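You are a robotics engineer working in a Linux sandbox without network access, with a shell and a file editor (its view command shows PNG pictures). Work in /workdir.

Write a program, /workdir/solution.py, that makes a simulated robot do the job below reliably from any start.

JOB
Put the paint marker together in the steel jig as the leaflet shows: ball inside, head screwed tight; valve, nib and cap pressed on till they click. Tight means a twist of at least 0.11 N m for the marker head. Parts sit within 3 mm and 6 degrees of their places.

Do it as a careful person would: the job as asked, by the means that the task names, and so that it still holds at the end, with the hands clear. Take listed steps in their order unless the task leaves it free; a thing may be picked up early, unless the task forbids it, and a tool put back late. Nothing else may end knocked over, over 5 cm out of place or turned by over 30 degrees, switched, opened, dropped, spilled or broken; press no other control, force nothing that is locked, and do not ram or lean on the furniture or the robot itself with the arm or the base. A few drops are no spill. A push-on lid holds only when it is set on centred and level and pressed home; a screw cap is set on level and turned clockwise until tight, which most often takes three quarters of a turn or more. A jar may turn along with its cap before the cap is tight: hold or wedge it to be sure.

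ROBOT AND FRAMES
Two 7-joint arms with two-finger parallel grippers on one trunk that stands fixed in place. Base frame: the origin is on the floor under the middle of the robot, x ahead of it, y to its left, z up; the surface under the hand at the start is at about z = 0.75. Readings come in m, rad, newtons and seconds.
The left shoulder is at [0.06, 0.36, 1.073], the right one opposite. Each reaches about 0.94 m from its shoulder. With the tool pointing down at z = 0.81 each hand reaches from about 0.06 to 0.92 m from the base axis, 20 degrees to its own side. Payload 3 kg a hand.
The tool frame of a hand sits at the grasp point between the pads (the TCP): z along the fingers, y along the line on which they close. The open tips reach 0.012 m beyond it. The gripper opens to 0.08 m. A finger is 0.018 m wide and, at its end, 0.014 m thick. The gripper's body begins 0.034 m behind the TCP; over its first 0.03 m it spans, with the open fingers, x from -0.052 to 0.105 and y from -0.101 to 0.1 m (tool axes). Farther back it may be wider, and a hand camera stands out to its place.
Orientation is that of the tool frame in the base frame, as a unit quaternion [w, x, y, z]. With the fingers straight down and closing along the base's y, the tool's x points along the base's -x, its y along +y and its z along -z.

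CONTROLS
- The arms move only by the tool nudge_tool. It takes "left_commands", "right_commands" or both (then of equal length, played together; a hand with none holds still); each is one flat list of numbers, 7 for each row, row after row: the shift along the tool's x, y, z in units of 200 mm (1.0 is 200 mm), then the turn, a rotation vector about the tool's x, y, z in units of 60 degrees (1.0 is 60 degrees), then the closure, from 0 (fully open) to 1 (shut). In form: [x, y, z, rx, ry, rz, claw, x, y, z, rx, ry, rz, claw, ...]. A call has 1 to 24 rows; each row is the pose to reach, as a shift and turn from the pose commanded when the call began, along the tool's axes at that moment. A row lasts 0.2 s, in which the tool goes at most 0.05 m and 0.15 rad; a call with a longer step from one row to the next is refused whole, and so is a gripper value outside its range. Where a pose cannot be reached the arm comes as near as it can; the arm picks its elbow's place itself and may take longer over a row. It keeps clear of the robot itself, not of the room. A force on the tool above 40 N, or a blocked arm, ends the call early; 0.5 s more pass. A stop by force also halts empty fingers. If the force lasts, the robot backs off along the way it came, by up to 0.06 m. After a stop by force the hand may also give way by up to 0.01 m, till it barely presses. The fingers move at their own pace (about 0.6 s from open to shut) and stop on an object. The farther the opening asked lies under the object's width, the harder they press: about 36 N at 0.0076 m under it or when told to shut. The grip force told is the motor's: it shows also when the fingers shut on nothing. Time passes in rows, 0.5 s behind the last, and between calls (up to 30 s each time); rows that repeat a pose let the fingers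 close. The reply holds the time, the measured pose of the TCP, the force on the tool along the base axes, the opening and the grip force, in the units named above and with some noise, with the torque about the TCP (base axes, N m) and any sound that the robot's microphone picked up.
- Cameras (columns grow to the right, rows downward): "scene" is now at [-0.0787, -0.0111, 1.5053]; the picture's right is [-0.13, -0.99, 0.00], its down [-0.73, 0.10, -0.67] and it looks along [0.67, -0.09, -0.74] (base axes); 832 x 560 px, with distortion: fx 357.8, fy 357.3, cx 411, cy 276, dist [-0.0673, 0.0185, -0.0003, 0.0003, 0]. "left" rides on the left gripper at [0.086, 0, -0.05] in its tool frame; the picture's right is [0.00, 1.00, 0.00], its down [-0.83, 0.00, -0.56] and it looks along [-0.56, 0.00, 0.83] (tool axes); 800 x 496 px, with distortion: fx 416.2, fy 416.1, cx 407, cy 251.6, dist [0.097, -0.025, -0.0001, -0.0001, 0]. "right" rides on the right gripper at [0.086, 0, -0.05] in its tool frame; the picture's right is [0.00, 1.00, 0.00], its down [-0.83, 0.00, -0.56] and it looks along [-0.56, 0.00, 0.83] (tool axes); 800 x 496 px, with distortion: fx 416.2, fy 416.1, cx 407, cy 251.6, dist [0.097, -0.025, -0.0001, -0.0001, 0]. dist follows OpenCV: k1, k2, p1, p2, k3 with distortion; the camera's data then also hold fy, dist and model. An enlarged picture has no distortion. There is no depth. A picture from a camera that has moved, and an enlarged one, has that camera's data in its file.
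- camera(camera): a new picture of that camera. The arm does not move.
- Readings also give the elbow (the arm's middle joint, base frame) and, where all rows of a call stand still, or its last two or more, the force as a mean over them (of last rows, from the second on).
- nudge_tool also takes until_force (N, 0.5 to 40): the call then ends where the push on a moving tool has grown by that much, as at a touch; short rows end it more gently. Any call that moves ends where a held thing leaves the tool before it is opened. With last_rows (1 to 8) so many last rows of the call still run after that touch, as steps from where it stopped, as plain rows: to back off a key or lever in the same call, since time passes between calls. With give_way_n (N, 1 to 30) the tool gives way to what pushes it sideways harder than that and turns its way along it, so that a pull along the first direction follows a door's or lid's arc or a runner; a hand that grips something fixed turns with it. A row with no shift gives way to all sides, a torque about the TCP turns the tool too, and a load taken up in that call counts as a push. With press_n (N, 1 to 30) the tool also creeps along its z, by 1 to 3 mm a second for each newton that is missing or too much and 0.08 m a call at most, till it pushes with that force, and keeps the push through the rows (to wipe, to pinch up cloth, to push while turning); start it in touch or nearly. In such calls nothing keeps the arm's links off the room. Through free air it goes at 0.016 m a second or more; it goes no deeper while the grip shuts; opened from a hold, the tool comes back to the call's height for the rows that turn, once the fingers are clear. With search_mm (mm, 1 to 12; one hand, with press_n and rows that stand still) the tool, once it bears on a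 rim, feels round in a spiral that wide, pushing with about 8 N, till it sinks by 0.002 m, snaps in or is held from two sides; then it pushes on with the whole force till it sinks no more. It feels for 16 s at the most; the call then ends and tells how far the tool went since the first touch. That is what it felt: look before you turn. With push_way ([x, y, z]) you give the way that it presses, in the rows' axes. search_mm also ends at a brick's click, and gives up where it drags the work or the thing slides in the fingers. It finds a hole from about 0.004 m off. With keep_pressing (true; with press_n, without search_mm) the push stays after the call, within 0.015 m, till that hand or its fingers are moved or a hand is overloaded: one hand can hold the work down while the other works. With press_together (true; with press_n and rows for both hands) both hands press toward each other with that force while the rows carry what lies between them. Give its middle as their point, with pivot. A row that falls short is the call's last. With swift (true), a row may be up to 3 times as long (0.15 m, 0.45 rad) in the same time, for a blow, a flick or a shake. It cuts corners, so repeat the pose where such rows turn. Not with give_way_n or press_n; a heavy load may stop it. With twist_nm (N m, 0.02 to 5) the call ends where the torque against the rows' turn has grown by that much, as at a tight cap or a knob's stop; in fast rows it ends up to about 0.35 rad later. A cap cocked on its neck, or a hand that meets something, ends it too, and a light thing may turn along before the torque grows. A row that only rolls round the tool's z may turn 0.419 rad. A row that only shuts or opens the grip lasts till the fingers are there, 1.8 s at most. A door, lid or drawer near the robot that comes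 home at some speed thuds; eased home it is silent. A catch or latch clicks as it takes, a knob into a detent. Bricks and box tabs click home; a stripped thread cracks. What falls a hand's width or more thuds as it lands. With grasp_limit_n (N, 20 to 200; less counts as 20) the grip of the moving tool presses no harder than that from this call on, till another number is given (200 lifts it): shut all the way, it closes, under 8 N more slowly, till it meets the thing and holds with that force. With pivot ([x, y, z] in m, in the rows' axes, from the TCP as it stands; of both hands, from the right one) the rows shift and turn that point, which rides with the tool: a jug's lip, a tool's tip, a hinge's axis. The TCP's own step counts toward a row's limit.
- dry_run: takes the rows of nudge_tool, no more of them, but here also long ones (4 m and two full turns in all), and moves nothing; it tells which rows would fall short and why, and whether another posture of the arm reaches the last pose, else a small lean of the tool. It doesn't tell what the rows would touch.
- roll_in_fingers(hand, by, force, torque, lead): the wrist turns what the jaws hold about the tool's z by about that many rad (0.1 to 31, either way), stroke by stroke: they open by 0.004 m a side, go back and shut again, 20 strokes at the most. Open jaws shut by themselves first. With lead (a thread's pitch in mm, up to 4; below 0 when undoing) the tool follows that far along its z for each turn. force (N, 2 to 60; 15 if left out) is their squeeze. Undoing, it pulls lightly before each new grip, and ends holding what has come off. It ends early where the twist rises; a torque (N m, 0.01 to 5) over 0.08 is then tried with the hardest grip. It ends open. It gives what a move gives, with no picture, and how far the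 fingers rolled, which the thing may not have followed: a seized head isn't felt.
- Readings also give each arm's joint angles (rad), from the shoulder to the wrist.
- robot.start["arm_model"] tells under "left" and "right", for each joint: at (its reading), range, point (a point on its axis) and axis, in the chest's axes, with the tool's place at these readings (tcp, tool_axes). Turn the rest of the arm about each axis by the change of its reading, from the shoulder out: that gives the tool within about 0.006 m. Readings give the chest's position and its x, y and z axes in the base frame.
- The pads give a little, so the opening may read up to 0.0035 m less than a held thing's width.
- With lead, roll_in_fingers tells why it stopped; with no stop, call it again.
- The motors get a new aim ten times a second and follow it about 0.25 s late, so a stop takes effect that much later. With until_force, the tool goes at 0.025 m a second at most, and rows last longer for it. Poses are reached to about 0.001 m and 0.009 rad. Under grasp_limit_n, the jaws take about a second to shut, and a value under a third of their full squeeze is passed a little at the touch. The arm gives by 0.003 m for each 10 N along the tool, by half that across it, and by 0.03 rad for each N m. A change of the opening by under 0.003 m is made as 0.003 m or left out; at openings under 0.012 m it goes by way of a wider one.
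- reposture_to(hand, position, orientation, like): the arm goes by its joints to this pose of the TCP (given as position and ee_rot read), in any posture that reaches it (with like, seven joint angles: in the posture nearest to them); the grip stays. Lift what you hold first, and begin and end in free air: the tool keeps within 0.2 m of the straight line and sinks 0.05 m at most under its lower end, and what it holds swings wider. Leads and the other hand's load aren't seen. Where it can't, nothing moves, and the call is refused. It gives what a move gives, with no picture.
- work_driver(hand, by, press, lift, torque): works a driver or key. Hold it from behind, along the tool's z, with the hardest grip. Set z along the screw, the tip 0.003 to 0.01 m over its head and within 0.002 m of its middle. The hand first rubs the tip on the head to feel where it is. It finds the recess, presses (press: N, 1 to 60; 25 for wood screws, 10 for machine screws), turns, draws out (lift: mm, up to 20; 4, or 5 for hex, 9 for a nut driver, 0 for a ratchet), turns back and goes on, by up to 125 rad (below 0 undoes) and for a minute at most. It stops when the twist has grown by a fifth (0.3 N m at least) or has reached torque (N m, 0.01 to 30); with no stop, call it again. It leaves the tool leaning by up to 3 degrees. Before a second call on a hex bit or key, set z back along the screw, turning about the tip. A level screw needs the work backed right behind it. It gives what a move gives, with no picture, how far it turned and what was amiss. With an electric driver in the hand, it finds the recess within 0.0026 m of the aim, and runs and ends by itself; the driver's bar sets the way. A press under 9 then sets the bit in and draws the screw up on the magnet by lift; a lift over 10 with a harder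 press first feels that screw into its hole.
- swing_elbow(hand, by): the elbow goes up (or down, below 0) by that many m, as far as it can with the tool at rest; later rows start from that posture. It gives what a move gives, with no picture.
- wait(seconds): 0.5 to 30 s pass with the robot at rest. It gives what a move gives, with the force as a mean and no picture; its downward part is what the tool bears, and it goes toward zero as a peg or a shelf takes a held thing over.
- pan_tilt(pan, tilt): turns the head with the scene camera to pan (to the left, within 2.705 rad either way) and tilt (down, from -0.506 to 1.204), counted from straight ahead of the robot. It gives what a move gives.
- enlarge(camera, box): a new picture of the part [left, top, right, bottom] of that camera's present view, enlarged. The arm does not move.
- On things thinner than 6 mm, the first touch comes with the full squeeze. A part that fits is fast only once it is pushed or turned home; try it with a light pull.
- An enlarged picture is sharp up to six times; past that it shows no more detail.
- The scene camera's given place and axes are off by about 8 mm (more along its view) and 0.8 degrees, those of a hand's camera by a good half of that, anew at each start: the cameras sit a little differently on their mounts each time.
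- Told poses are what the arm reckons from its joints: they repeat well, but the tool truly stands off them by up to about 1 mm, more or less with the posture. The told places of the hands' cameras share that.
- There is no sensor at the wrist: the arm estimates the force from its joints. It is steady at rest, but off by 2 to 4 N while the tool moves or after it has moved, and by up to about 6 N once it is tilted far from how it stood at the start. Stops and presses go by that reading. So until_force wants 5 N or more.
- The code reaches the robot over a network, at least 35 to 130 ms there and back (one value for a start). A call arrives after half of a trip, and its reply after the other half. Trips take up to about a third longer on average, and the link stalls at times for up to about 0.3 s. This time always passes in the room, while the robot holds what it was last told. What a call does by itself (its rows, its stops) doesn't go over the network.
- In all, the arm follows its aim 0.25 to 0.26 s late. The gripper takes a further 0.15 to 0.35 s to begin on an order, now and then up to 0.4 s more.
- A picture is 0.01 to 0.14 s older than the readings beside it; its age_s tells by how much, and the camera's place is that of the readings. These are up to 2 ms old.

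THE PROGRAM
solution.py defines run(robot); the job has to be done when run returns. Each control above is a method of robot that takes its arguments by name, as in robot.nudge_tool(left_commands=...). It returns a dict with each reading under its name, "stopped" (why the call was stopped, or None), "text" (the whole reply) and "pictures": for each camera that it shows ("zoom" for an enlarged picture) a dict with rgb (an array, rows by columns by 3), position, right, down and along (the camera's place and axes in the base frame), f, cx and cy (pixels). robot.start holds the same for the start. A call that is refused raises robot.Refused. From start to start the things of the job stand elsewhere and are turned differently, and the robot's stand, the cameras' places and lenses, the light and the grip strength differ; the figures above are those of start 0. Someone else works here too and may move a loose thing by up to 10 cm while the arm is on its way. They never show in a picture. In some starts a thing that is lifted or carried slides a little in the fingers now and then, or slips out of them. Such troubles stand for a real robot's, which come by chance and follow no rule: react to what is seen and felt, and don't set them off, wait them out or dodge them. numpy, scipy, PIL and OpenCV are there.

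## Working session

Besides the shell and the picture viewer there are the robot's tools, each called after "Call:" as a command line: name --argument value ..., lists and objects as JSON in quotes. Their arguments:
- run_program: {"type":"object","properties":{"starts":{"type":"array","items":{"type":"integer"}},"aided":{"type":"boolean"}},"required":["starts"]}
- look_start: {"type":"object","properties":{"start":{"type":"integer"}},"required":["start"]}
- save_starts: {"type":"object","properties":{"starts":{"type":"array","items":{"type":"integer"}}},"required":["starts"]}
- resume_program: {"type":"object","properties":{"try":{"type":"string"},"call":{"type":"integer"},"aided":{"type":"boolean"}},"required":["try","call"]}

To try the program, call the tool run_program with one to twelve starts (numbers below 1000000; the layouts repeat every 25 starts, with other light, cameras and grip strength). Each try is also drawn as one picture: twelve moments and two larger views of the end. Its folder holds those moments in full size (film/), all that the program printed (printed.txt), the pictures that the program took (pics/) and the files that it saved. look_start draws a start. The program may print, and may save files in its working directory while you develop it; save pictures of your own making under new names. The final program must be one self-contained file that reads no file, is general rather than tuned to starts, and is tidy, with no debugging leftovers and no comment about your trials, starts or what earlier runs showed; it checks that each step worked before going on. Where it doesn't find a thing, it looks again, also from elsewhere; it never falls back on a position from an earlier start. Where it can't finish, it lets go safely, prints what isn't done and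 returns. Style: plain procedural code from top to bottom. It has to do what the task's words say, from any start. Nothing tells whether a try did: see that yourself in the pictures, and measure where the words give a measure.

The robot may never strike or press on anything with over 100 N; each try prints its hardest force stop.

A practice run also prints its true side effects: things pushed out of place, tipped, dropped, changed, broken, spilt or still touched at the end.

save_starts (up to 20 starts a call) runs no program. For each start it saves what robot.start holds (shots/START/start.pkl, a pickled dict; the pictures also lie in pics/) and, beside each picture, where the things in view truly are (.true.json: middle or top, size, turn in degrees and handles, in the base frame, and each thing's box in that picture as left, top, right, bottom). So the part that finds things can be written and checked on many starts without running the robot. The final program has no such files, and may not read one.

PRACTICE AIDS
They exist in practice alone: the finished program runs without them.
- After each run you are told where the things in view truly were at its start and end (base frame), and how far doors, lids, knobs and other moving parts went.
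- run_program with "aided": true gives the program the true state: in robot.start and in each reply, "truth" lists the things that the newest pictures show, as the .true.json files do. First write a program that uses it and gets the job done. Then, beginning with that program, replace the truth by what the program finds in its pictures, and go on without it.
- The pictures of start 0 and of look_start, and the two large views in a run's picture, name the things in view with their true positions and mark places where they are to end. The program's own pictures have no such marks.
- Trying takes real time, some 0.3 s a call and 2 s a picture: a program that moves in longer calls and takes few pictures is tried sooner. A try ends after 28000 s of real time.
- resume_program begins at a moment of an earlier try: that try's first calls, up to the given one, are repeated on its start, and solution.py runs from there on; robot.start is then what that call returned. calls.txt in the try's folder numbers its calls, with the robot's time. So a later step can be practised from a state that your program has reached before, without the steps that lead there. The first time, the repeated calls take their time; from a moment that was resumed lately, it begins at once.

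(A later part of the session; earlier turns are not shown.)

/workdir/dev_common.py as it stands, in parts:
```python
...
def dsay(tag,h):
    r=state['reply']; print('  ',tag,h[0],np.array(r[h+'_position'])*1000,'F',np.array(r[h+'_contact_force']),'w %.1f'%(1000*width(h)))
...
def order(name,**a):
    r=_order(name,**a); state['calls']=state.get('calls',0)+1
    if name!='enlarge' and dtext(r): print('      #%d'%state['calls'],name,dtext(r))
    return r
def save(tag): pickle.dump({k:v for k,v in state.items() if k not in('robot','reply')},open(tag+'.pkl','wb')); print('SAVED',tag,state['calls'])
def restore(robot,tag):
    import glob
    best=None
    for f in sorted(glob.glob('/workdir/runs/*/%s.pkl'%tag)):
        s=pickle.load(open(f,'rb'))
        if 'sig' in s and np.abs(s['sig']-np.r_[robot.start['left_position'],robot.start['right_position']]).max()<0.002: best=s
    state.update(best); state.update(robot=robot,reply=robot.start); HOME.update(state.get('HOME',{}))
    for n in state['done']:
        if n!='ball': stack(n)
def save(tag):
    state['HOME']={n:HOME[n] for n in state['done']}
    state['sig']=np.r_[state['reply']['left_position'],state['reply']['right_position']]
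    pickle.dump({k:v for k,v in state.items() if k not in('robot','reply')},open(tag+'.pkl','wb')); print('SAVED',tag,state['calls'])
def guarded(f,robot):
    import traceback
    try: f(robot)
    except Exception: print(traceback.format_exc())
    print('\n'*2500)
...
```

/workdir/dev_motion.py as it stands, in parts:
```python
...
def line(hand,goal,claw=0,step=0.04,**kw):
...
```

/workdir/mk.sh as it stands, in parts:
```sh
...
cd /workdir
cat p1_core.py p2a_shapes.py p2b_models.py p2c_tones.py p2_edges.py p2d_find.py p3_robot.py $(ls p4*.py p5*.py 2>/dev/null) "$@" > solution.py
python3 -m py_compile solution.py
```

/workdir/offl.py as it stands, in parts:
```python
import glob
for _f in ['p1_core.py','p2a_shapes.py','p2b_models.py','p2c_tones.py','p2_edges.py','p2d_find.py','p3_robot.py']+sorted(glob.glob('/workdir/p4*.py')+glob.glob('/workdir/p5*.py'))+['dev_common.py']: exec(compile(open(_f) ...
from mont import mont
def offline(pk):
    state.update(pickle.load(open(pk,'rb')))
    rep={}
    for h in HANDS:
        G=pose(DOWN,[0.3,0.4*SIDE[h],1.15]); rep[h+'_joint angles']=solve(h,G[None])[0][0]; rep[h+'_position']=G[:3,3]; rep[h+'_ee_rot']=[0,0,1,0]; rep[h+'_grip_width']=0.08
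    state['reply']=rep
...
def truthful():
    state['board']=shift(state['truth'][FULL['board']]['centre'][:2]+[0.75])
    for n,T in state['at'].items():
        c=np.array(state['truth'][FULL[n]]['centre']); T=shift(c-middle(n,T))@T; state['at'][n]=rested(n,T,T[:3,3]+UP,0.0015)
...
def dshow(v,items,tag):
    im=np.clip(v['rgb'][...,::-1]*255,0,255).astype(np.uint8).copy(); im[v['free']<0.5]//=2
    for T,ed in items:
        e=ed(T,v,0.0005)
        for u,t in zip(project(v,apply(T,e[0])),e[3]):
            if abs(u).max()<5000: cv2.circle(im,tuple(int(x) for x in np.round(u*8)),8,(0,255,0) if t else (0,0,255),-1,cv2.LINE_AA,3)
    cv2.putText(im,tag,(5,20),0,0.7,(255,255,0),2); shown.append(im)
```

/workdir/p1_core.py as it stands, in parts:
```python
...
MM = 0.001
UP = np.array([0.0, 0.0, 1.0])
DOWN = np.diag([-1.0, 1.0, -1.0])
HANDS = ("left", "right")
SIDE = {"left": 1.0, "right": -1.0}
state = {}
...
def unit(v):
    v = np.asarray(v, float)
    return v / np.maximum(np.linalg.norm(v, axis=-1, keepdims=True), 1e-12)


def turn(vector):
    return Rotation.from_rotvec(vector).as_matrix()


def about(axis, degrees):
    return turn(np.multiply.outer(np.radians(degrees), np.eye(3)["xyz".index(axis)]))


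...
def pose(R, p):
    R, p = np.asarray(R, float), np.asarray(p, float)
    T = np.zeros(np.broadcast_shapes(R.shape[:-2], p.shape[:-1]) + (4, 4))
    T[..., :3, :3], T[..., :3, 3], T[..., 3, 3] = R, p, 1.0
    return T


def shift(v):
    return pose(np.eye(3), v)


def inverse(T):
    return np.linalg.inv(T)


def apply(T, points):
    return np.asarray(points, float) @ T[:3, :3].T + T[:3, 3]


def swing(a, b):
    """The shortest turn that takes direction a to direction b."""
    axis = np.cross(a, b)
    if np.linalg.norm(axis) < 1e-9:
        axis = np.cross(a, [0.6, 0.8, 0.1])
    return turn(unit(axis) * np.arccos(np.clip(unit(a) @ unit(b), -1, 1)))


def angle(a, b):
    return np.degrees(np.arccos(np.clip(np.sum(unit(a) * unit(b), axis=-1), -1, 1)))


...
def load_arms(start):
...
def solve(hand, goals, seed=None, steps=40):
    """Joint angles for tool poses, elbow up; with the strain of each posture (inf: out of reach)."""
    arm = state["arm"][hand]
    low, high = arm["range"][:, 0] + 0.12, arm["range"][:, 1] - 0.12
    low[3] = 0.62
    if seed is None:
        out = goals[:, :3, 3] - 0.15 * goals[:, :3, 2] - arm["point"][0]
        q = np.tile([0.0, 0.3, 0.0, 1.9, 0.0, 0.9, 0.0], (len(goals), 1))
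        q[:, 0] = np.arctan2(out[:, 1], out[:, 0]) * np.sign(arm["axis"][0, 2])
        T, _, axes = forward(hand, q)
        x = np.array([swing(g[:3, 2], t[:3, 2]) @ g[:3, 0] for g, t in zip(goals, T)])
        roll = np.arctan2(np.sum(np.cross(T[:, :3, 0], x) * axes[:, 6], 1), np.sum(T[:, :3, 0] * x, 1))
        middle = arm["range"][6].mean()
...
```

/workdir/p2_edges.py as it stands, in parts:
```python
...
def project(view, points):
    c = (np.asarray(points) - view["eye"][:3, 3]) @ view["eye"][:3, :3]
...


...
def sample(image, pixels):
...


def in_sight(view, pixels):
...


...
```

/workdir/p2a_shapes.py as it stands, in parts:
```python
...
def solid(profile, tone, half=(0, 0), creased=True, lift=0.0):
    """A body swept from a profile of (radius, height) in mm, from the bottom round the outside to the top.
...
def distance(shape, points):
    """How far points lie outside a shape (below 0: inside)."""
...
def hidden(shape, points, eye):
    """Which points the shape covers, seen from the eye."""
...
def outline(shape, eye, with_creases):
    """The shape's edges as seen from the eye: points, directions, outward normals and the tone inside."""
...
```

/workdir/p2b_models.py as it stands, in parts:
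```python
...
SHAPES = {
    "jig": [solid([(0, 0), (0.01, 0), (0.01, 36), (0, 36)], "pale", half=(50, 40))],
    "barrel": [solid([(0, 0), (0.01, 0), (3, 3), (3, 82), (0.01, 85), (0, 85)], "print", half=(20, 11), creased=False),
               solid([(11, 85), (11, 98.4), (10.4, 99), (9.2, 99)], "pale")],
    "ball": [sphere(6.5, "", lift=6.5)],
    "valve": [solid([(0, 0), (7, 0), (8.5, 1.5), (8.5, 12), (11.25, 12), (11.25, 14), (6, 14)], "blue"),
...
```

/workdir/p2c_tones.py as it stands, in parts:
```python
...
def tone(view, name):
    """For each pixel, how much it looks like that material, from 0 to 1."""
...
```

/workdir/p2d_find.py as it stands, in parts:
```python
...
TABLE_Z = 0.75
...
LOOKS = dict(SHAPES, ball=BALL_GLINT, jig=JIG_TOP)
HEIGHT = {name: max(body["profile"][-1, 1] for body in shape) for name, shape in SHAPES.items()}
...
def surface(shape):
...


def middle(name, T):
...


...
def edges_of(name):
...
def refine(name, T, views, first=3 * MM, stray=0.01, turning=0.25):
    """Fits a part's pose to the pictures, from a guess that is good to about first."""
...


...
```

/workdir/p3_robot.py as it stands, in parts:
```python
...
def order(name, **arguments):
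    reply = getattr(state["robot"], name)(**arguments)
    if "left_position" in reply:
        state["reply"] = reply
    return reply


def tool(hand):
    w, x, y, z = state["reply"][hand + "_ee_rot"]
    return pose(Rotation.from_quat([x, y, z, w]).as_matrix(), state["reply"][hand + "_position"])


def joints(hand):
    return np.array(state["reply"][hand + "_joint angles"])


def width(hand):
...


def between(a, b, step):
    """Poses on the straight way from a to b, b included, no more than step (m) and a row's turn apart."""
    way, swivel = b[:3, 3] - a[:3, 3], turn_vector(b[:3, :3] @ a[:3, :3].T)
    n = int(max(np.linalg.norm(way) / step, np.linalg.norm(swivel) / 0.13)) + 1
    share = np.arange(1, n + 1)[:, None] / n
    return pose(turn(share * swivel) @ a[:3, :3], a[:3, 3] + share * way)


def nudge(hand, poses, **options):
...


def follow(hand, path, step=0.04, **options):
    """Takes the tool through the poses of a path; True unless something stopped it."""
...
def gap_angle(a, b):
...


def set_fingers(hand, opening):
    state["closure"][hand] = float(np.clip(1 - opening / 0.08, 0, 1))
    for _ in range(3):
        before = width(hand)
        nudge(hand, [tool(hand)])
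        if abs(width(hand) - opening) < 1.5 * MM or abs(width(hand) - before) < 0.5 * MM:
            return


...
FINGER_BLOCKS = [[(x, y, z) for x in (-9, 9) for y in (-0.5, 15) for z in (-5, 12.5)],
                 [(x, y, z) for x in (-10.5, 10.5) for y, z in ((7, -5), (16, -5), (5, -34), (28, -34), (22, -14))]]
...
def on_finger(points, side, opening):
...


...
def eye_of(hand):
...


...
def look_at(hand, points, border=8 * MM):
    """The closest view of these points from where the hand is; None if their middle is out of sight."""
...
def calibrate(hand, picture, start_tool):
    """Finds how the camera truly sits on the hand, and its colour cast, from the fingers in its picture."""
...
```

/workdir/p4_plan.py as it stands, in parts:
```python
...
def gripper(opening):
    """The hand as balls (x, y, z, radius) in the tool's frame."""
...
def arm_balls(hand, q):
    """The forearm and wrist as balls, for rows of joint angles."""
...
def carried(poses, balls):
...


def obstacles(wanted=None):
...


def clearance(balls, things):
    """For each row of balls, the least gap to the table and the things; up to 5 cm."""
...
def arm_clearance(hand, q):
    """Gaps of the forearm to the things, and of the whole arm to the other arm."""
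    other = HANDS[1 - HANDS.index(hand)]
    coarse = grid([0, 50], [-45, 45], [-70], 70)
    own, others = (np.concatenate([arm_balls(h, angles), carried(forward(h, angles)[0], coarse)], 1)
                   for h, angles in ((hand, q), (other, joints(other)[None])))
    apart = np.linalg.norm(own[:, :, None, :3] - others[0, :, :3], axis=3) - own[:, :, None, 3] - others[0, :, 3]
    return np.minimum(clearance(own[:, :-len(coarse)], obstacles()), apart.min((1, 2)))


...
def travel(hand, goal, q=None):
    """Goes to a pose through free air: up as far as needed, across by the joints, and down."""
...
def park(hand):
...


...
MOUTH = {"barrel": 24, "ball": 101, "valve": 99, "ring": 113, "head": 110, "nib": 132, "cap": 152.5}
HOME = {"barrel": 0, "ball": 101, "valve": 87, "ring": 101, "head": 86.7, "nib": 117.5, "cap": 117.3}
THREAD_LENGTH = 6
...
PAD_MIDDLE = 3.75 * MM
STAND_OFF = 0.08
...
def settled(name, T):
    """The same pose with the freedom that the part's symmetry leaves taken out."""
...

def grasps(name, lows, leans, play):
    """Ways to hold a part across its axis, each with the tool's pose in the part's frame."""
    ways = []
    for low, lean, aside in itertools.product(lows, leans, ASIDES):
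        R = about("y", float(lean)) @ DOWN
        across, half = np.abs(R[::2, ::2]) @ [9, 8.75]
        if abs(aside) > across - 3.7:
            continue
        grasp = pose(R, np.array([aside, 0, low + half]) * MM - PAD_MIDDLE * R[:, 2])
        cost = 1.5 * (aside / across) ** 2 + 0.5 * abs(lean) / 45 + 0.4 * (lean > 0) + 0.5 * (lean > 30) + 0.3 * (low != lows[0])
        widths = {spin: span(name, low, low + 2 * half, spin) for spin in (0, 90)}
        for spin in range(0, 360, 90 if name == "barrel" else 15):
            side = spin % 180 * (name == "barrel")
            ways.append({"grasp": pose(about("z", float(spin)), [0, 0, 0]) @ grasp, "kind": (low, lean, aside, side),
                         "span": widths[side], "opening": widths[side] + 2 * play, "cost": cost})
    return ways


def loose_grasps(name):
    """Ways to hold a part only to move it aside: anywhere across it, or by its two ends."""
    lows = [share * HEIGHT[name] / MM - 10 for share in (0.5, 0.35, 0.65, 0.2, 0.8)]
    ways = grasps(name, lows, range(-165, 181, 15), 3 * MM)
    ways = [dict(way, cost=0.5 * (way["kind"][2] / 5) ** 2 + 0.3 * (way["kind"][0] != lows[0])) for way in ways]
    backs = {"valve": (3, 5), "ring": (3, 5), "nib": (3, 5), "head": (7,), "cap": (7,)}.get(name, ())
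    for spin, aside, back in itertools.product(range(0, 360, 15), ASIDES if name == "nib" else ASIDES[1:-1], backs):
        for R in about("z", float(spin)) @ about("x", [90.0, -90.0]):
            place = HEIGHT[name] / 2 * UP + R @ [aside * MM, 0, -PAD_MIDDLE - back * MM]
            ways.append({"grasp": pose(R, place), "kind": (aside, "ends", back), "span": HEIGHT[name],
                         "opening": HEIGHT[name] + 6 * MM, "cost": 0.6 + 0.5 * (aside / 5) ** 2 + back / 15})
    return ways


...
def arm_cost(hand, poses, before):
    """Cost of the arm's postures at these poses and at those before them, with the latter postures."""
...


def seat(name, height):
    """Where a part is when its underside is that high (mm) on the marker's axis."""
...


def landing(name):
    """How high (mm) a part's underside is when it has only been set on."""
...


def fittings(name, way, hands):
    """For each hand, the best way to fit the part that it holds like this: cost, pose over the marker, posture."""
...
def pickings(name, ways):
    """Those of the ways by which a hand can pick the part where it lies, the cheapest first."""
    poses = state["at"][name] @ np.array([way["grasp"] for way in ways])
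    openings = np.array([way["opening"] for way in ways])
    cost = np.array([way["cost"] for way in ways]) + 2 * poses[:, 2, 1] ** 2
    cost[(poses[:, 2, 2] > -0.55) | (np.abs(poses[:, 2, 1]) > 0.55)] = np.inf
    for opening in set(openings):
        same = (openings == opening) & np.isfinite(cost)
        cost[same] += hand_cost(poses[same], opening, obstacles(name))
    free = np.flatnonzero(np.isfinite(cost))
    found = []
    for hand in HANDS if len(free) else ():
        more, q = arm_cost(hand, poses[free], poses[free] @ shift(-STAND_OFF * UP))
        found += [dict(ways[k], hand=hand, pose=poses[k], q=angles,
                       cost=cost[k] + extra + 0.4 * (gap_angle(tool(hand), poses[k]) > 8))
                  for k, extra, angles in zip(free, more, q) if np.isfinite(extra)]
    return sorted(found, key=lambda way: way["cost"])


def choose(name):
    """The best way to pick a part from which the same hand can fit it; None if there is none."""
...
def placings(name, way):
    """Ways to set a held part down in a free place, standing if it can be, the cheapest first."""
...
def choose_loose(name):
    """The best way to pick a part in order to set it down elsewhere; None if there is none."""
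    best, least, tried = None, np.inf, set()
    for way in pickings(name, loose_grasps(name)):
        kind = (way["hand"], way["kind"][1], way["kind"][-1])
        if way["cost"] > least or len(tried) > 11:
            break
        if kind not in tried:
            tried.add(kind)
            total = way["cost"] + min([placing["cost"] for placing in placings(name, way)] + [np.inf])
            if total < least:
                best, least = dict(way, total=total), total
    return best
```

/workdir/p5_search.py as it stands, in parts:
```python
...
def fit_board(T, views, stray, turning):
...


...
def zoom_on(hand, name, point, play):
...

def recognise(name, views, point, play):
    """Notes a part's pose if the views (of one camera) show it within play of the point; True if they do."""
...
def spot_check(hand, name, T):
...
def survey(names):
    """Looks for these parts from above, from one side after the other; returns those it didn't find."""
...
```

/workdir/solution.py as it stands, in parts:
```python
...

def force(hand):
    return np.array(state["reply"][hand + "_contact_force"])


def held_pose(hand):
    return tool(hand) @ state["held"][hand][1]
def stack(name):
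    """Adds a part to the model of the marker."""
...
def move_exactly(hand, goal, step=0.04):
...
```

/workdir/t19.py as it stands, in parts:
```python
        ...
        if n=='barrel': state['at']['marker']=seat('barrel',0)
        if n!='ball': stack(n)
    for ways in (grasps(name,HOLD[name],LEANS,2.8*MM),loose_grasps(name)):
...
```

```bash
cd /workdir && python3 - <<'EOF'
s=open('p1_core.py').read()
s=s.replace('low[3] = 0.62','low[3] = 0.58'); open('p1_core.py','w').write(s)
s=open('p4_plan.py').read()
s=s.replace('''def grasps(name, lows, leans, play):
    """Ways to hold a part across its axis, each with the tool's pose in the part's frame."""
''','''def grasps(name, lows, leans, play, skew=0.0):
    """Ways to hold a part across its axis, each with the tool's pose in the part's frame.

    With skew (degrees) the fingers come down askew, and the part turns to suit them as they shut.
    """
''')
s=s.replace('''        for spin in range(0, 360, 90 if name == "barrel" else 15):
            side = spin % 180 * (name == "barrel")
            ways.append({"grasp": pose(about("z", float(spin)), [0, 0, 0]) @ grasp, "kind": (low, lean, aside, side),
                         "span": widths[side], "opening": widths[side] + 2 * play, "cost": cost})
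''','''        askew = turned_about((low + half) * MM * UP, about("x", skew)) @ grasp
        for spin, spun in spins.items():
            side = spin % 180 * (name == "barrel")
            ways.append({"grasp": spun @ grasp, "approach": spun @ askew, "kind": (low, lean, aside, side),
                         "span": widths[side], "opening": widths[side] + 2 * play, "cost": cost})
''')
s=s.replace('''    ways = []
    for low, lean, aside in itertools''','''    ways = []
    spins = {spin: pose(about("z", spin), [0, 0, 0]) for spin in range(0, 360, 90 if name == "barrel" else 15)}
    for low, lean, aside in itertools''')
s=s.replace('''def loose_grasps(name):''','''def loose_grasps(name, skew):''')
s=s.replace('''range(-165, 181, 15), 3 * MM)''','''range(-165, 181, 15), (3 + abs(skew) / 6) * MM, skew)''')
s=s.replace('''"head": (7,), "cap": (7,)}.get(name, ())''','''"head": (7,), "cap": (7,)}.get(name, ()) * (skew == 0)''')
s=s.replace('''            place = HEIGHT[name] / 2 * UP + R @ [aside * MM, 0, -PAD_MIDDLE - back * MM]
            ways.append({"grasp": pose(R, place), "kind"''','''            grasp = pose(R, HEIGHT[name] / 2 * UP + R @ [aside * MM, 0, -PAD_MIDDLE - back * MM])
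            ways.append({"grasp": grasp, "approach": grasp, "kind"''')
s=s.replace('''state["at"][name] @ np.array([way["grasp"] for way in ways])''','''state["at"][name] @ np.array([way["approach"] for way in ways])''')
s=s.replace('''    for way in pickings(name, loose_grasps(name)):
''','''    ways = pickings(name, loose_grasps(name, 0))
    if not ways or ways[0]["cost"] > 4:
        ways = pickings(name, [way for skew in (0, -18, 18) for way in loose_grasps(name, skew)])
    for way in ways:
''')
open('p4_plan.py','w').write(s)
s=open('p1_core.py').read()
s=s.replace('''def inverse(T):''','''def turned_about(point, R):
    return pose(R, point - R @ point)


def inverse(T):''')
open('p1_core.py','w').write(s)
EOF
cat > p5_fit.py <<'EOF'


# --------------------------------------------------------- lining a part up

def held_pose(hand):
    return tool(hand) @ state["held"][hand][1]


def bodies_at(name, height):
    return [solid(body["profile"] / MM, body["tone"], body["half"] / MM, body["creased"], height) for body in SHAPES[name]]


def model_marker(names):
    """Makes the marker's model of these parts."""
    SHAPES["marker"] = LOOKS["marker"] = [body for name in names if name != "ball" for body in bodies_at(name, HOME[name])]


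def masked(view, blocks, border):
    """The view without the outlines of these sets of points, widened by border (m)."""
    free = view["free"].copy()
    for points in blocks:
        outer = cv2.convexHull(np.round(project(view, points)).astype(np.int32))
        reach = border * view["f"] / np.linalg.norm(points.mean(0) - view["eye"][:3, 3])
        cv2.polylines(cv2.fillConvexPoly(free, outer, 0), [outer], True, 0, max(1, int(2 * reach)))
    return dict(view, free=free)


def watch(watcher, point):
    """Sets a hand where its camera sees the point from another side than the other hand's does."""
    hand = other(watcher)
    azimuth, rise = (a.ravel() for a in np.meshgrid(np.arange(0, 360, 12.0), [14.0, 24.0, 34.0]))
    out = (about("z", azimuth) @ about("y", -rise))[:, :, 0]
    R = about("z", azimuth + 180) @ about("y", rise - 44) @ DOWN
    poses = pose(R, point + 0.36 * out - R @ state["camera"][watcher]["mount"][:3, 3])
    own = eye_of(hand)[:3, 3] - point
    apart = np.abs((azimuth - np.degrees(np.arctan2(own[1], own[0])) + 90) % 180 - 90)
    q, strain = solve(watcher, poses)
    sight = np.pad(point + np.linspace(0.035, 0.35, 32)[:, None] * out[:, None], ((0, 0), (0, 0), (0, 1)))
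    balls = np.vstack([carried(tool(hand)[None], gripper(width(hand)))[0], arm_balls(hand, joints(hand)[None])[0]])
    open_way = (np.linalg.norm(sight[:, :, None, :3] - balls[:, :3], axis=3) - balls[:, 3]).min((1, 2))
    gap = np.minimum(clearance(carried(poses, gripper(0.08)), obstacles()), arm_clearance(watcher, q))
    cost = strain + ((apart - 60) / 25) ** 2 + np.abs(rise - 24) / 30 + 2 * np.maximum(0, 1 - open_way / 0.02)
    cost[(gap < 0.035) | (open_way < 4 * MM) | (clearance(sight, obstacles()) < 4 * MM) | (apart < 25)] = np.inf
    return any(np.isfinite(cost[k]) and travel(watcher, poses[k], q[k]) for k in np.argsort(cost)[:4])


def in_fingers(name, part, hand, view):
    """Fits a held part's pose, allowing that it has slid or turned between the pads."""
    pad, closing = apply(tool(hand), PAD_MIDDLE * UP), tool(hand)[:3, 1]
    best = refine(name, part, [view], 3 * MM, 3 * MM, 0.06)
    for _ in range(3):
        T = best[0]
        sizes = (-1, 1) if best[1] > 0.4 else (-3, -2, -1, 1, 2, 3)
        slips = [slip for size in sizes for slip in (
            shift(5 * MM * size * T[:3, 2]), shift(4 * MM * size * np.cross(closing, T[:3, 2])),
            shift(-4 * MM * size * UP), turned_about(pad, turn(0.17 * size * closing)))]
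        rival = max((refine(name, slip @ T, [view], 3 * MM, 3 * MM, 0.06) for slip in slips), key=lambda fit: fit[1])
        if rival[1] < best[1] + 0.08:
            break
        best = rival
    return best


def sighting(hand, viewer):
    """The poses of the held part and of what takes it, as one camera sees them, and how sure that is."""
    name, part = state["held"][hand][0], held_pose(hand)
    target = "jig" if name == "barrel" else "marker"
    base, body = state["at"][target], apply(part, surface(SHAPES[name]))
    around = surface(LOOKS[target])
    if target == "marker":
        around = np.vstack([0.065 * UP, around[around[:, 2] > 0.08]])
    view = look_at(viewer, np.vstack([body, apply(base, around)]), 6 * MM)
    if view is None:
        return part, base, 0.0
    near = np.sign(apply(inverse(tool(hand)), view["eye"][:3, 3])[1])
    fingers = [apply(tool(hand), on_finger(block, near, width(hand))) for block in FINGER_BLOCKS] * (viewer != hand)
    seen, sure = refine(target, base, [masked(view, fingers + [body], 2.5 * MM)], 4 * MM, 4 * MM, 0.012)
    drift = (apply(seen @ inverse(base), part[:3, 3]) - part[:3, 3]) * (viewer != hand)
    view = masked(view, [points + drift for points in fingers], 1.0 * MM)
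    before = shift(drift) @ part  #DEV
    part, surer = (part, 1.0) if name == "ball" else in_fingers(name, shift(drift) @ part, hand, view)
    dshow(view, [(part, edges_of(name)), (seen, edges_of(target))], name + '_' + viewer); print('      sight', viewer, '%.2f %.2f' % (sure, surer), 'base', (seen[:3, 3] - base[:3, 3]) * 1000, 'part', (middle(name, part) - middle(name, before)) * 1000, '%.1f' % angle(part[:3, 2], before[:3, 2]))  #DEV
    return part, seen, min(sure, surer)


def weight(way, along):
    """Trust in a measure that is good across a line of sight, and only that share of it along the line."""
    return np.eye(3) - (1 - along) * np.outer(unit(way), unit(way))


def measure(hand, watched):
    """Brings the held part's pose in the hand and the marker's up to date; False if no camera makes them out."""
    name = state["held"][hand][0]
    target = "jig" if name == "barrel" else "marker"
    part, base, sure = sighting(hand, hand)
    if sure > 0.22:
        state["at"][target], state["held"][hand] = base, (name, inverse(tool(hand)) @ part)
    part_seen, base_seen, sure_beside = sighting(hand, other(hand)) if watched else (None, None, 0.0)
    if sure_beside > 0.25:
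        part = held_pose(hand)
        own, side = (part[:3, 3] - eye_of(viewer)[:3, 3] for viewer in (hand, other(hand)))
        moved = state["at"][target] @ inverse(base_seen) @ part_seen
        trust, flat = (1.0 if sure > 0.22 else 0.1), [1, 1, 0]
        place = np.linalg.solve(trust * weight(own, 0.02) + weight(side, 0.0),
                                weight(side, 0.0) @ (moved[:3, 3] - part[:3, 3]))
        lean = np.linalg.solve(trust * weight(own * flat, 0.03) + weight(side * flat, 0.03),
                               weight(side * flat, 0.03) @ (moved[:3, 2] - part[:3, 2]))
        print('      fused', place * 1000, np.degrees(lean))  #DEV
        part = pose(swing(part[:3, 2], part[:3, 2] + lean) @ part[:3, :3], part[:3, 3] + place)
        state["held"][hand] = (name, inverse(tool(hand)) @ part)
    return sure > 0.22 or sure_beside > 0.25


def lined_up(hand, height):
    """The tool's pose at which the held part stands on the marker's axis with its underside that high (mm)."""
    name, in_hand = state["held"][hand]
    part, goal = held_pose(hand), seat(name, height)
    R = swing(part[:3, 2], goal[:3, 2]) @ part[:3, :3]
    if name == "barrel":
        R = goal[:3, :3] @ about("z", 180.0 * (part[:3, 0] @ goal[:3, 0] < 0))
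    return pose(R, goal[:3, 3]) @ inverse(in_hand)


def offset(hand):
    """Where the held part's underside is, in mm from the foot of the marker's axis."""
    return apply(inverse(seat(state["held"][hand][0], 0)), held_pose(hand)[:3, 3]) / MM


def shows_on_marker(name, hand):
    """Whether the hand's camera sees the part's colour where the part stands out of the marker."""
    new = bodies_at(name, landing(name))
    T = seat(name, 0)
    view = look_at(hand, apply(T, surface(new)), 12 * MM)
    if view is None:
        return False
    eye, shares = apply(inverse(T), view["eye"][:3, 3]), []
    for body in new:
        points = (body["rings"][1:] + body["rings"][:-1]) / 2
        points = points[np.sum(body["faces"] * unit(eye - points), 2) > 0.35]
        covered = hidden(new + (SHAPES["marker"] if name != "barrel" else []), points, eye)
        pixels = project(view, apply(T, points[~covered & (points[:, 2] > 0.03)]))
        if len(pixels):
            shares += list(sample(tone(view, body["tone"]), pixels)[in_sight(view, pixels)])
    dshow(view, [(T, lambda T, v, r: outline(new, eye, True))], name + '_on'); print('      shows', name, hand, len(shares), '%.2f' % np.mean(shares + [0]))  #DEV
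    return len(shares) > 10 and np.mean(shares) > 0.5
EOF
python3 - <<'EOF'
s=open('/workdir/p3_robot.py').read()
s=s.replace('''        state["reply"] = reply
    return reply

''','''        state["reply"] = reply
    state["clicks"] += any("snap" in line or "click" in line for line in reply["text"].split("\\n") if "heard" in line)
    return reply


def other(hand):
    return HANDS[1 - HANDS.index(hand)]

''')
s=s.replace('''def between(a, b, step):''','''def force(hand):
    return np.array(state["reply"][hand + "_contact_force"])


def between(a, b, step):''')
s=s.replace('''def set_fingers(hand, opening):''','''def move_exactly(hand, goal, step=0.04, **options):
    arrived = follow(hand, [goal], step, **options)
    for _ in range(2):
        if arrived and np.linalg.norm(tool(hand)[:3, 3] - goal[:3, 3]) > 0.45 * MM:
            arrived = follow(hand, [goal])
    return arrived


def creep(hand, goal):
    """Goes slowly to a pose, or till it touches something; returns how far it is from the pose."""
    if not move_exactly(hand, goal, 2 * MM, until_force=7):
        nudge(hand, [shift(-1.0 * MM * unit(goal[:3, 3] - tool(hand)[:3, 3])) @ tool(hand)] * 2)
    return np.linalg.norm(tool(hand)[:3, 3] - goal[:3, 3])


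def set_fingers(hand, opening):''')
open('/workdir/p3_robot.py','w').write(s)
s=open('/workdir/p4_plan.py').read()
s=s.replace('''    other = HANDS[1 - HANDS.index(hand)]
    coarse''','''    coarse''').replace('(other, joints(other)[None])','(other(hand), joints(other(hand))[None])')
open('/workdir/p4_plan.py','w').write(s)
EOF
cat > p6_job.py <<'EOF'


# --------------------------------------------------- picking up, setting down

def look_closely(hand, name):
    """Measures a part from the present pose and one beside it, and with it the board and the part's neighbours."""
    here, point = tool(hand), middle(name, state["at"][name])
    beside = here @ shift([[0, 0.055, -0.015], [0, -0.055, -0.015], [0.04, 0, -0.04], [0, 0, -0.06]])
    q, strain = solve(hand, beside, joints(hand), 15)
    free = np.isfinite(strain) & (clearance(carried(beside, gripper(0.08)), obstacles()) > 0.012) & (arm_clearance(hand, q) > 0.012)
    views = []
    for stop in list(beside[free][:1]) + [here]:
        follow(hand, [stop])
        views.append(zoom_on(hand, name, point, 12 * MM))
    around = look_at(hand, point + 0.07 * np.array([[1, 1, 0], [1, -1, 0], [-1, 1, 0], [-1, -1, 0]]))
    if around is not None:
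        before = state["board"]  #DEV
        state["board"] = fit_board(state["board"], [around], 3 * MM, 0.004)
        dshow(around, [(state["board"], board_edges)], 'board'); print('   board moved', (state["board"] - before)[:2, 3] * 1000)  #DEV
    if not recognise(name, views, point, 12 * MM):
        return False
    for neighbour in set(state["at"]) - {name, "marker", "jig"}:
        T = state["at"][neighbour]
        if distance(SHAPES[neighbour], apply(inverse(T), point)) < 0.06:
            spot_check(hand, neighbour, T)
    return True


def holds(hand):
    """Whether the hand still has what it took; if not, it opens."""
    if hand in state["held"] and width(hand) < 4 * MM:
        print("The %s slipped out of the fingers." % state["held"].pop(hand)[0])
        set_fingers(hand, 0.08)
    return hand in state["held"]


def take(name, way):
    """Grips a part from just before it and lifts it."""
    hand = way["hand"]
    set_fingers(hand, way["opening"])
    if follow(hand, [way["pose"] @ shift(-0.04 * UP)], 0.015) and creep(hand, way["pose"]) < 3 * MM:
        set_fingers(hand, 0)
        dsay('gripped', hand); print('   goal', way['pose'][:3, 3] * 1000, 'span %.1f' % (way['span'] * 1000))  #DEV
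        if -4.5 * MM < width(hand) - way["span"] < 2 * MM:
            part = state["at"].pop(name) @ way["approach"] @ inverse(way["grasp"])
            in_hand = inverse(tool(hand)) @ part
            in_hand[1, 3] = inverse(way["grasp"])[1, 3]
            state["held"][hand] = (name, in_hand)
            follow(hand, [shift(0.045 * UP) @ tool(hand)], 0.012)
            if holds(hand):
                return True
    dsay('NOT TAKEN', hand)  #DEV
    set_fingers(hand, max(way["opening"], width(hand) + 4 * MM))
    follow(hand, [shift(0.02 * UP) @ way["pose"] @ shift(-0.05 * UP)], 0.015)
    return False


def fetch(name, chooser):
    """Picks a part up in the way that the chooser likes best after a close look; returns that way, or None."""
    way = chooser(name)
    for _ in range(4):
        if way is None:
            return None
        hand = way["hand"]
        print(name, chooser.__name__, hand, way['kind'], '%.2f' % way['total'])  #DEV
        park(other(hand))
        set_fingers(hand, 0.08)
        if not (travel(hand, way["pose"] @ shift(-STAND_OFF * UP), way["q"]) and look_closely(hand, name)):
            return None
        way = chooser(name)
        if way is not None and way["hand"] == hand and gap_angle(tool(hand), way["pose"]) < 20:
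            print('   then', way['kind'], '%.2f' % way['total'])  #DEV
            return way if follow(hand, [way["pose"] @ shift(-STAND_OFF * UP)]) and take(name, way) else None
    return None


def let_go(hand, way):
    """Opens the fingers a little and draws them back from what they held."""
    state["held"].pop(hand, None)
    set_fingers(hand, max(way["opening"], width(hand) + 7 * MM))
    follow(hand, [tool(hand)] * 3 + [tool(hand) @ shift(-0.06 * UP)], 0.012)
    set_fingers(hand, 0.08)


def set_down(way):
    """Sets the held part down in a free place, if possible so that it can be picked from there and fitted."""
    hand = way["hand"]
    name, in_hand = state["held"][hand]
    options = placings(name, way)
    for option in options[:24:4]:
        state["at"][name] = settled(name, option["part"])
        option["cost"] += (choose(name) or {"total": 20})["total"] - 30
        del state["at"][name]
    park(other(hand))
    for option in sorted(options, key=lambda option: option["cost"])[:5]:
        goal = option["part"] @ inverse(in_hand)
        print('   set down', name, middle(name, option['part']) * 1000, option['part'][:3, 2], '%.1f' % option['cost'])  #DEV
        arrived = travel(hand, shift(0.05 * UP) @ goal, option["q"])
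        if not holds(hand):
            return False
        if arrived:
            creep(hand, shift(-3 * MM * UP) @ goal)
            dsay('down', hand); print('   goal', goal[:3, 3] * 1000)  #DEV
            state["at"][name] = settled(name, option["part"])
            let_go(hand, way)
            return True
    return False


def move_aside(name):
    way = fetch(name, choose_loose)
    return way is not None and set_down(way)


def make_room(name):
    """Moves a part that can't be taken as it lies, or else a neighbour that is in the way."""
    if choose_loose(name) is not None:
        return move_aside(name)
    point = middle(name, state["at"][name])
    neighbours = sorted(set(state["at"]) - {name, "jig", "marker"}, key=lambda n: np.linalg.norm(middle(n, state["at"][n]) - point))
    for neighbour in neighbours:
        T = state["at"].pop(neighbour)
        helps = choose_loose(name) is not None
        state["at"][neighbour] = T
        if helps and choose_loose(neighbour) is not None:
            return move_aside(neighbour)
    return False


# ----------------------------------------------------------------- fitting

CLICKING = ("valve", "nib", "cap")
FIRM_PUSH = 31.0
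TIGHT = 0.22
PITCH = 2.0


def ease_off(hand, axis, rest):
    for _ in range(4):
        push = (force(hand) - rest) @ axis
        if push > 3:
            nudge(hand, [shift(0.35 * MM * push * axis) @ tool(hand)] * 3)


def insert(hand):
    """Lowers the held part along the axis in small steps, giving way to what guides it.

    True if it clicked, or came to rest no higher than it should.
    """
    name = state["held"][hand][0]
    axes, rest, clicks = seat(name, 0)[:3, :3], force(hand), state["clicks"]
    aim, near = np.zeros(2), landing(name) + (5 if name == "ring" else 3.5)
    for _ in range(70):
        push, place = (force(hand) - rest) @ axes, offset(hand)
        print('         %.1f %.1f %.1f  F %.0f %.0f %.1f' % (*place, *push))  #DEV
        limit = 9.0 if place[2] > near else FIRM_PUSH if name in CLICKING else 5.0
        if state["clicks"] > clicks or push[2] > limit or place[2] < landing(name) - (0 if name == "ball" else 9):
            break
        sideways = np.linalg.norm(push[:2])
        if push[2] < 3 and sideways < 3:
            aside = 0.5 * (aim - place[:2])
        else:
            aside = 0.25 * max(0.0, sideways - 1.5) * unit(push[:2])
            aim = place[:2] + aside
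        stopped = nudge(hand, [shift(axes @ np.r_[aside, -2.0] * MM) @ tool(hand)] * 3)["stopped"]
        if stopped or not holds(hand):
            break
    if hand not in state["held"]:
        return False
    depth = offset(hand)[2]
    ease_off(hand, axes[:, 2], rest)
    return state["clicks"] > clicks or (depth <= near and (name == "ball" or depth > landing(name) - 9))


def feel_for_hole(hand):
    """Feels round from where the held part bears on a rim, and takes where it sinks in for the axis."""
    name = state["held"][hand][0]
    down = -seat(name, 0)[:3, 2] @ tool(hand)[:3, :3]
    nudge(hand, [tool(hand)] * 3, press_n=8, search_mm=4, push_way=down.tolist())
    if holds(hand):
        astray = seat(name, 0)[:3, :2] @ offset(hand)[:2] * MM
        state["held"][hand] = (name, inverse(tool(hand)) @ shift(-astray) @ held_pose(hand))
        nudge(hand, [tool(hand) @ shift(-2 * MM * down)] * 3)


def fit(name, way):
    """Carries the held part to the marker, lines it up and lowers it in; True if it went in and was let go."""
    hand = way["hand"]
    cost, above, q = fittings(name, way, [hand])[hand]
    if not (np.isfinite(cost) and travel(hand, above, q) and holds(hand)):
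        return False
    seen, watched = measure(hand, False), False
    if seen and not move_exactly(hand, lined_up(hand, MOUTH[name] + 10), 0.01, until_force=8):
        return False
    if name != "ball":
        watched = watch(other(hand), held_pose(hand)[:3, 3])
    print('   watched', watched)  #DEV
    for attempt in range(3):
        for height in (5, 3):
            if not (holds(hand) and measure(hand, watched)):
                return False
            move_exactly(hand, lined_up(hand, MOUTH[name] + height), 0.005)
        went_in = holds(hand) and insert(hand)
        if not went_in and attempt > 0 and holds(hand) and offset(hand)[2] > landing(name):
            feel_for_hole(hand)
            went_in = holds(hand) and insert(hand)
        if went_in:
            let_go(hand, way)
            return True
        print('   JAM')  #DEV
        if holds(hand):
            follow(hand, [shift((MOUTH[name] + 8 - offset(hand)[2]) * MM * seat(name, 0)[:3, 2]) @ tool(hand)], 0.005)
    return False


def over_marker(height):
    """Brings a hand over the marker, along its axis; returns it with its pose for the TCP at that height (mm)."""
    poses = seat("marker", height) @ pose(about("z", np.arange(0, 360, 15.0)) @ DOWN, [0, 0, 0])
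    options = []
    for hand in HANDS:
        cost, q = arm_cost(hand, poses, poses @ shift(-STAND_OFF * UP))
        cost += 0.3 * np.abs(q[:, 6] - state["arm"][hand]["range"][6].mean())
        options += [(cost[k], hand, poses[k], q[k]) for k in np.argsort(cost)[:2] if np.isfinite(cost[k])]
    for _, hand, goal, q in sorted(options, key=lambda option: option[0]):
        park(other(hand))
        set_fingers(hand, 0.08)
        if travel(hand, goal @ shift(-STAND_OFF * UP), q):
            return hand, goal
    return None, None


def seen_from_above(hand, goal, name):
    """Corrects the marker's pose, and the tool's goal with it, by the hand's view of it with the part set on."""
    model, before = LOOKS["marker"], state["at"]["marker"]
    LOOKS["marker"] = model + bodies_at(name, landing(name))
    view = look_at(hand, apply(before, surface(LOOKS["marker"])[surface(LOOKS["marker"])[:, 2] > 0.08]), 0.015)
    T, support = refine("marker", before, [view], 3 * MM, 2.5 * MM, 0.008)
    dshow(view, [(T, edges_of('marker'))], name + '_above'); print('   above %.2f' % support, (apply(T, 0.12 * UP) - apply(before, 0.12 * UP)) * 1000)  #DEV
    LOOKS["marker"] = model
    state["at"]["marker"] = T if support > 0.3 else before
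    return state["at"]["marker"] @ inverse(before) @ goal


def press_home(name):
    """Pushes a part that sits on the marker home with the fingertips; True if it clicks or is as deep as it goes."""
    top = HOME[name] + HEIGHT[name] / MM + 12.3
    hand, goal = over_marker(top)
    if hand is None:
        return False
    goal, clicks = seen_from_above(hand, goal, name), state["clicks"]
    set_fingers(hand, 0)
    follow(hand, [goal @ shift(-0.03 * UP)], 0.015)
    rest = force(hand)
    creep(hand, goal)
    for _ in range(16):
        if state["clicks"] == clicks and (rest - force(hand)) @ goal[:3, 2] < FIRM_PUSH:
            nudge(hand, [tool(hand) @ shift(1.5 * MM * UP)] * 3)
            dsay('press', hand)  #DEV
    short = (goal[:3, 3] - tool(hand)[:3, 3]) @ goal[:3, 2]
    follow(hand, [goal @ shift(-STAND_OFF * UP)], 0.01)
    set_fingers(hand, 0.08)
    return state["clicks"] > clicks or abs(short) < 2.5 * MM


def screw_tight():
    """Turns the head down its thread; True if it goes a good way and then twice meets the twist asked for."""
    hand, goal = over_marker(landing("head") + 24)
    if hand is None:
        return False
    goal = seen_from_above(hand, goal, "head")
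    set_fingers(hand, 0.043)
    stops = 0
    if follow(hand, [goal @ shift(-0.04 * UP)], 0.015) and creep(hand, goal) < 3 * MM:
        for _ in range(6):
            reply = order("roll_in_fingers", hand=hand, by=14, force=15, torque=TIGHT, lead=PITCH)
            dsay('rolled', hand)  #DEV
            state["rolled"] += reply["fingers rolled"]
            twisted = "twist" in (reply["stopped"] or "")
            stops = stops * (reply["fingers rolled"] < 0.6) + 1 if twisted else 0
            if stops == 2:
                break
    set_fingers(hand, 0.048)
    follow(hand, [tool(hand) @ shift(-STAND_OFF * UP)], 0.015)
    return stops == 2 and state["rolled"] > 0.6 * 2 * np.pi * THREAD_LENGTH / PITCH


# ------------------------------------------------------------------ the job

STEPS = {"barrel": "barrel set in the jig", "ball": "ball put in the barrel", "valve": "valve pressed on",
         "ring": "ring put on the valve", "head": "head screwed tight", "nib": "nib pressed in", "cap": "cap pressed on"}


def measure_jig():
    """Looks at the jig from close by, and stands the marker's model in its pocket."""
    poses = shift(middle("jig", state["at"]["jig"])) @ pose(about("z", np.arange(-60, 61, 30.0)) @ DOWN, [0, 0, 0.15])
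    for hand in sorted(HANDS, key=lambda hand: -SIDE[hand] * poses[0, 1, 3]):
        poses[:, 2, 3] = TABLE_Z + (0.24 if state["done"] else 0.17)
        q, strain = solve(hand, poses)
        k = np.argmin(strain + 0.1 * np.abs(np.arange(-2, 3)))
        if np.isfinite(strain[k]) and park(other(hand)) and travel(hand, poses[k], q[k]) and look_closely(hand, "jig"):
            break
    state["jig"] = state["at"]["jig"]
    if state["done"]:
        state["at"]["marker"] = seat("barrel", 0)


def take_stock(names):
    """Looks where these parts and the jig are now; returns those it didn't find."""
    missing = survey(names + ["jig"])
    if state["jig"] is not None:
        now = state["at"].get("jig", state["jig"])
        if np.linalg.norm((now - state["jig"])[:2, 3]) < 9 * MM and abs(now[:3, 0] @ state["jig"][:3, 0]) > 0.995:
            state["at"]["jig"] = state["jig"]
            return [name for name in missing if name != "jig"]
    if "jig" not in missing:
        measure_jig()
    return missing


def shut_in_later():
    """The parts that no hand could pick up once the marker stands in the jig."""
    lying, shut_in = state["at"], []
    state["at"] = dict(lying, marker=seat("barrel", 0))
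    names = list(STEPS)
    for k, name in enumerate(names[1:], 1):
        state["at"].pop(names[k - 1], None)
        model_marker(names[:k])
        if name in lying and choose(name) is None and choose_loose(name) is None:
            shut_in.append(name)
    state["at"] = lying
    return shut_in


def sits_on_marker(name):
    """Whether a part that is nowhere on the table is on the marker."""
    hand = over_marker(HOME[name] + HEIGHT[name] / MM + 12)[0]
    return hand is not None and shows_on_marker(name, hand)


def mount(name):
    """Does one step of the leaflet, starting afresh from a look round whenever something goes amiss."""
    names = list(STEPS)[len(state["done"]):]
    for _ in range(8):
        clicks = state["clicks"]
        if "jig" in take_stock(names):
            return False
        if name not in state["at"]:
            if name not in state["handled"] or not (name == "ball" or sits_on_marker(name)):
                continue
        elif choose(name) is None:
            make_room(name)
            continue
        else:
            way = fetch(name, choose)
            if way is None:
                continue
            state["handled"].add(name)
            hand = way["hand"]
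            if not fit(name, way):
                if holds(hand) and not set_down(way) and holds(hand):
                    return False
                continue
            if name == "barrel":
                state["at"]["marker"], state["jig"] = seat("barrel", 0), state["at"]["jig"]
            if name != "ball" and not (shows_on_marker(name, hand) or sits_on_marker(name)):
                continue
        if name == "head":
            if screw_tight():
                return True
        elif name not in CLICKING or state["clicks"] > clicks or press_home(name):
            return True
    return False


def assemble():
    for hand in HANDS:
        calibrate(hand, state["robot"].start["pictures"][hand], tool(hand))
    if "jig" in take_stock(list(STEPS)):
        return
    for name in shut_in_later():
        print('SHUT IN', name)  #DEV
        for _ in range(4):
            if name in state["at"] and name in shut_in_later():
                make_room(name)
                take_stock(list(STEPS))
    for name in STEPS:
        if not mount(name):
            return
        state["done"].append(name)
        model_marker(state["done"])
        state["at"].setdefault("marker", seat("barrel", 0))
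        save(name)  #DEV


def run(robot):
    state.update(robot=robot, reply=robot.start, closure=dict.fromkeys(HANDS, 0.0), camera={}, board=None, jig=None,
                 at={}, held={}, handled=set(), done=[], clicks=0, rolled=0.0)
    state['truth'] = {t['name']: t for t in robot.start.get('truth', [])}  #DEV
    load_arms(robot.start)
    assemble()
    for hand in HANDS:
        park(hand)
    left = [text for name, text in STEPS.items() if name not in state["done"]]
    print("Not done: " + ", ".join(left) + "." if left else "The marker is put together.")
EOF
cat > dev_run.py <<'EOF'
_run=run
def run(robot): guarded(_run,robot)
EOF
sed -i 's/$(ls p4\*.py p5\*.py 2>\/dev\/null)/p4_plan.py p5_search.py p5_fit.py p6_job.py/' mk.sh
sed -i "s/sorted(glob.glob('\/workdir\/p4\*.py')+glob.glob('\/workdir\/p5\*.py'))/['p4_plan.py','p5_search.py','p5_fit.py','p6_job.py']/" offl.py
python3 - <<'EOF'
s=open('/workdir/dev_common.py').read()
s=s.replace('''    for n in state['done']:
        if n!='ball': stack(n)
''','''    model_marker(state['done'])
''').replace("; HOME.update(state.get('HOME',{}))","")
open('/workdir/dev_common.py','w').write(s)
EOF
sed -i "s/if n!='ball': stack(n)/model_marker(list(HOLD)[:list(HOLD).index(n)+1])/" t18.py t19.py
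./mk.sh dev_common.py dev_run.py; python3 t18.py runs/022_start{7,11}; cat > t20.py <<'EOF'
exec(open('offl.py').read())
offline('runs/022_start11/s0.pkl'); truthful(); t0=time.time(); print(shut_in_later(),time.time()-t0); print(choose_loose('valve')); state['at'].pop('barrel'); w=choose_loose('valve'); print(w['hand'],w['kind'],w['cost'],w['q'],gap_angle(w['grasp'],w['approach']))
EOF
python3 t20.py
```

```text
_start7 | bar r 58,75,0 4.9 | bal l 1,-15,-2.5 1.4 | val l 14.8,-90,0 3.6 | rin l 1,0,0 1.3 | hea r 7,-40,-2.5 1.6 | MOVE nib l ('ends', 3) 2.3/3.1 up0 | nib l 17.5,-40,-7.5 2.8 | cap r 16,-50,-2.5 1.8 14s
start11 | bar r 58,-15,0 1.0 | bal r 1,0,0 1.0 | valve STUCK | rin r 1,-15,2.5 1.6 | hea r 7,-50,-2.5 2.0 | nib l 17.5,-50,-7.5 2.3 | cap l 16,-90,0 2.1 11s
['valve'] 10.764709234237671
NoneTraceback (most recent call last):
  File "/workdir/t20.py", line 2, in <module>
    offline('runs/022_start11/s0.pkl'); truthful(); t0=time.time(); print(shut_in_later(),time.time()-t0); print(choose_loose('valve')); state['at'].pop('barrel'); w=choose_loose('valve'); print(w['hand'],w['kind'],w['cost'],w['q'],gap_angle(w['grasp'],w['approach']))
                                                                                                                                                                                                   ~^^^^^^^^
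TypeError: 'NoneType' object is not subscriptable
```

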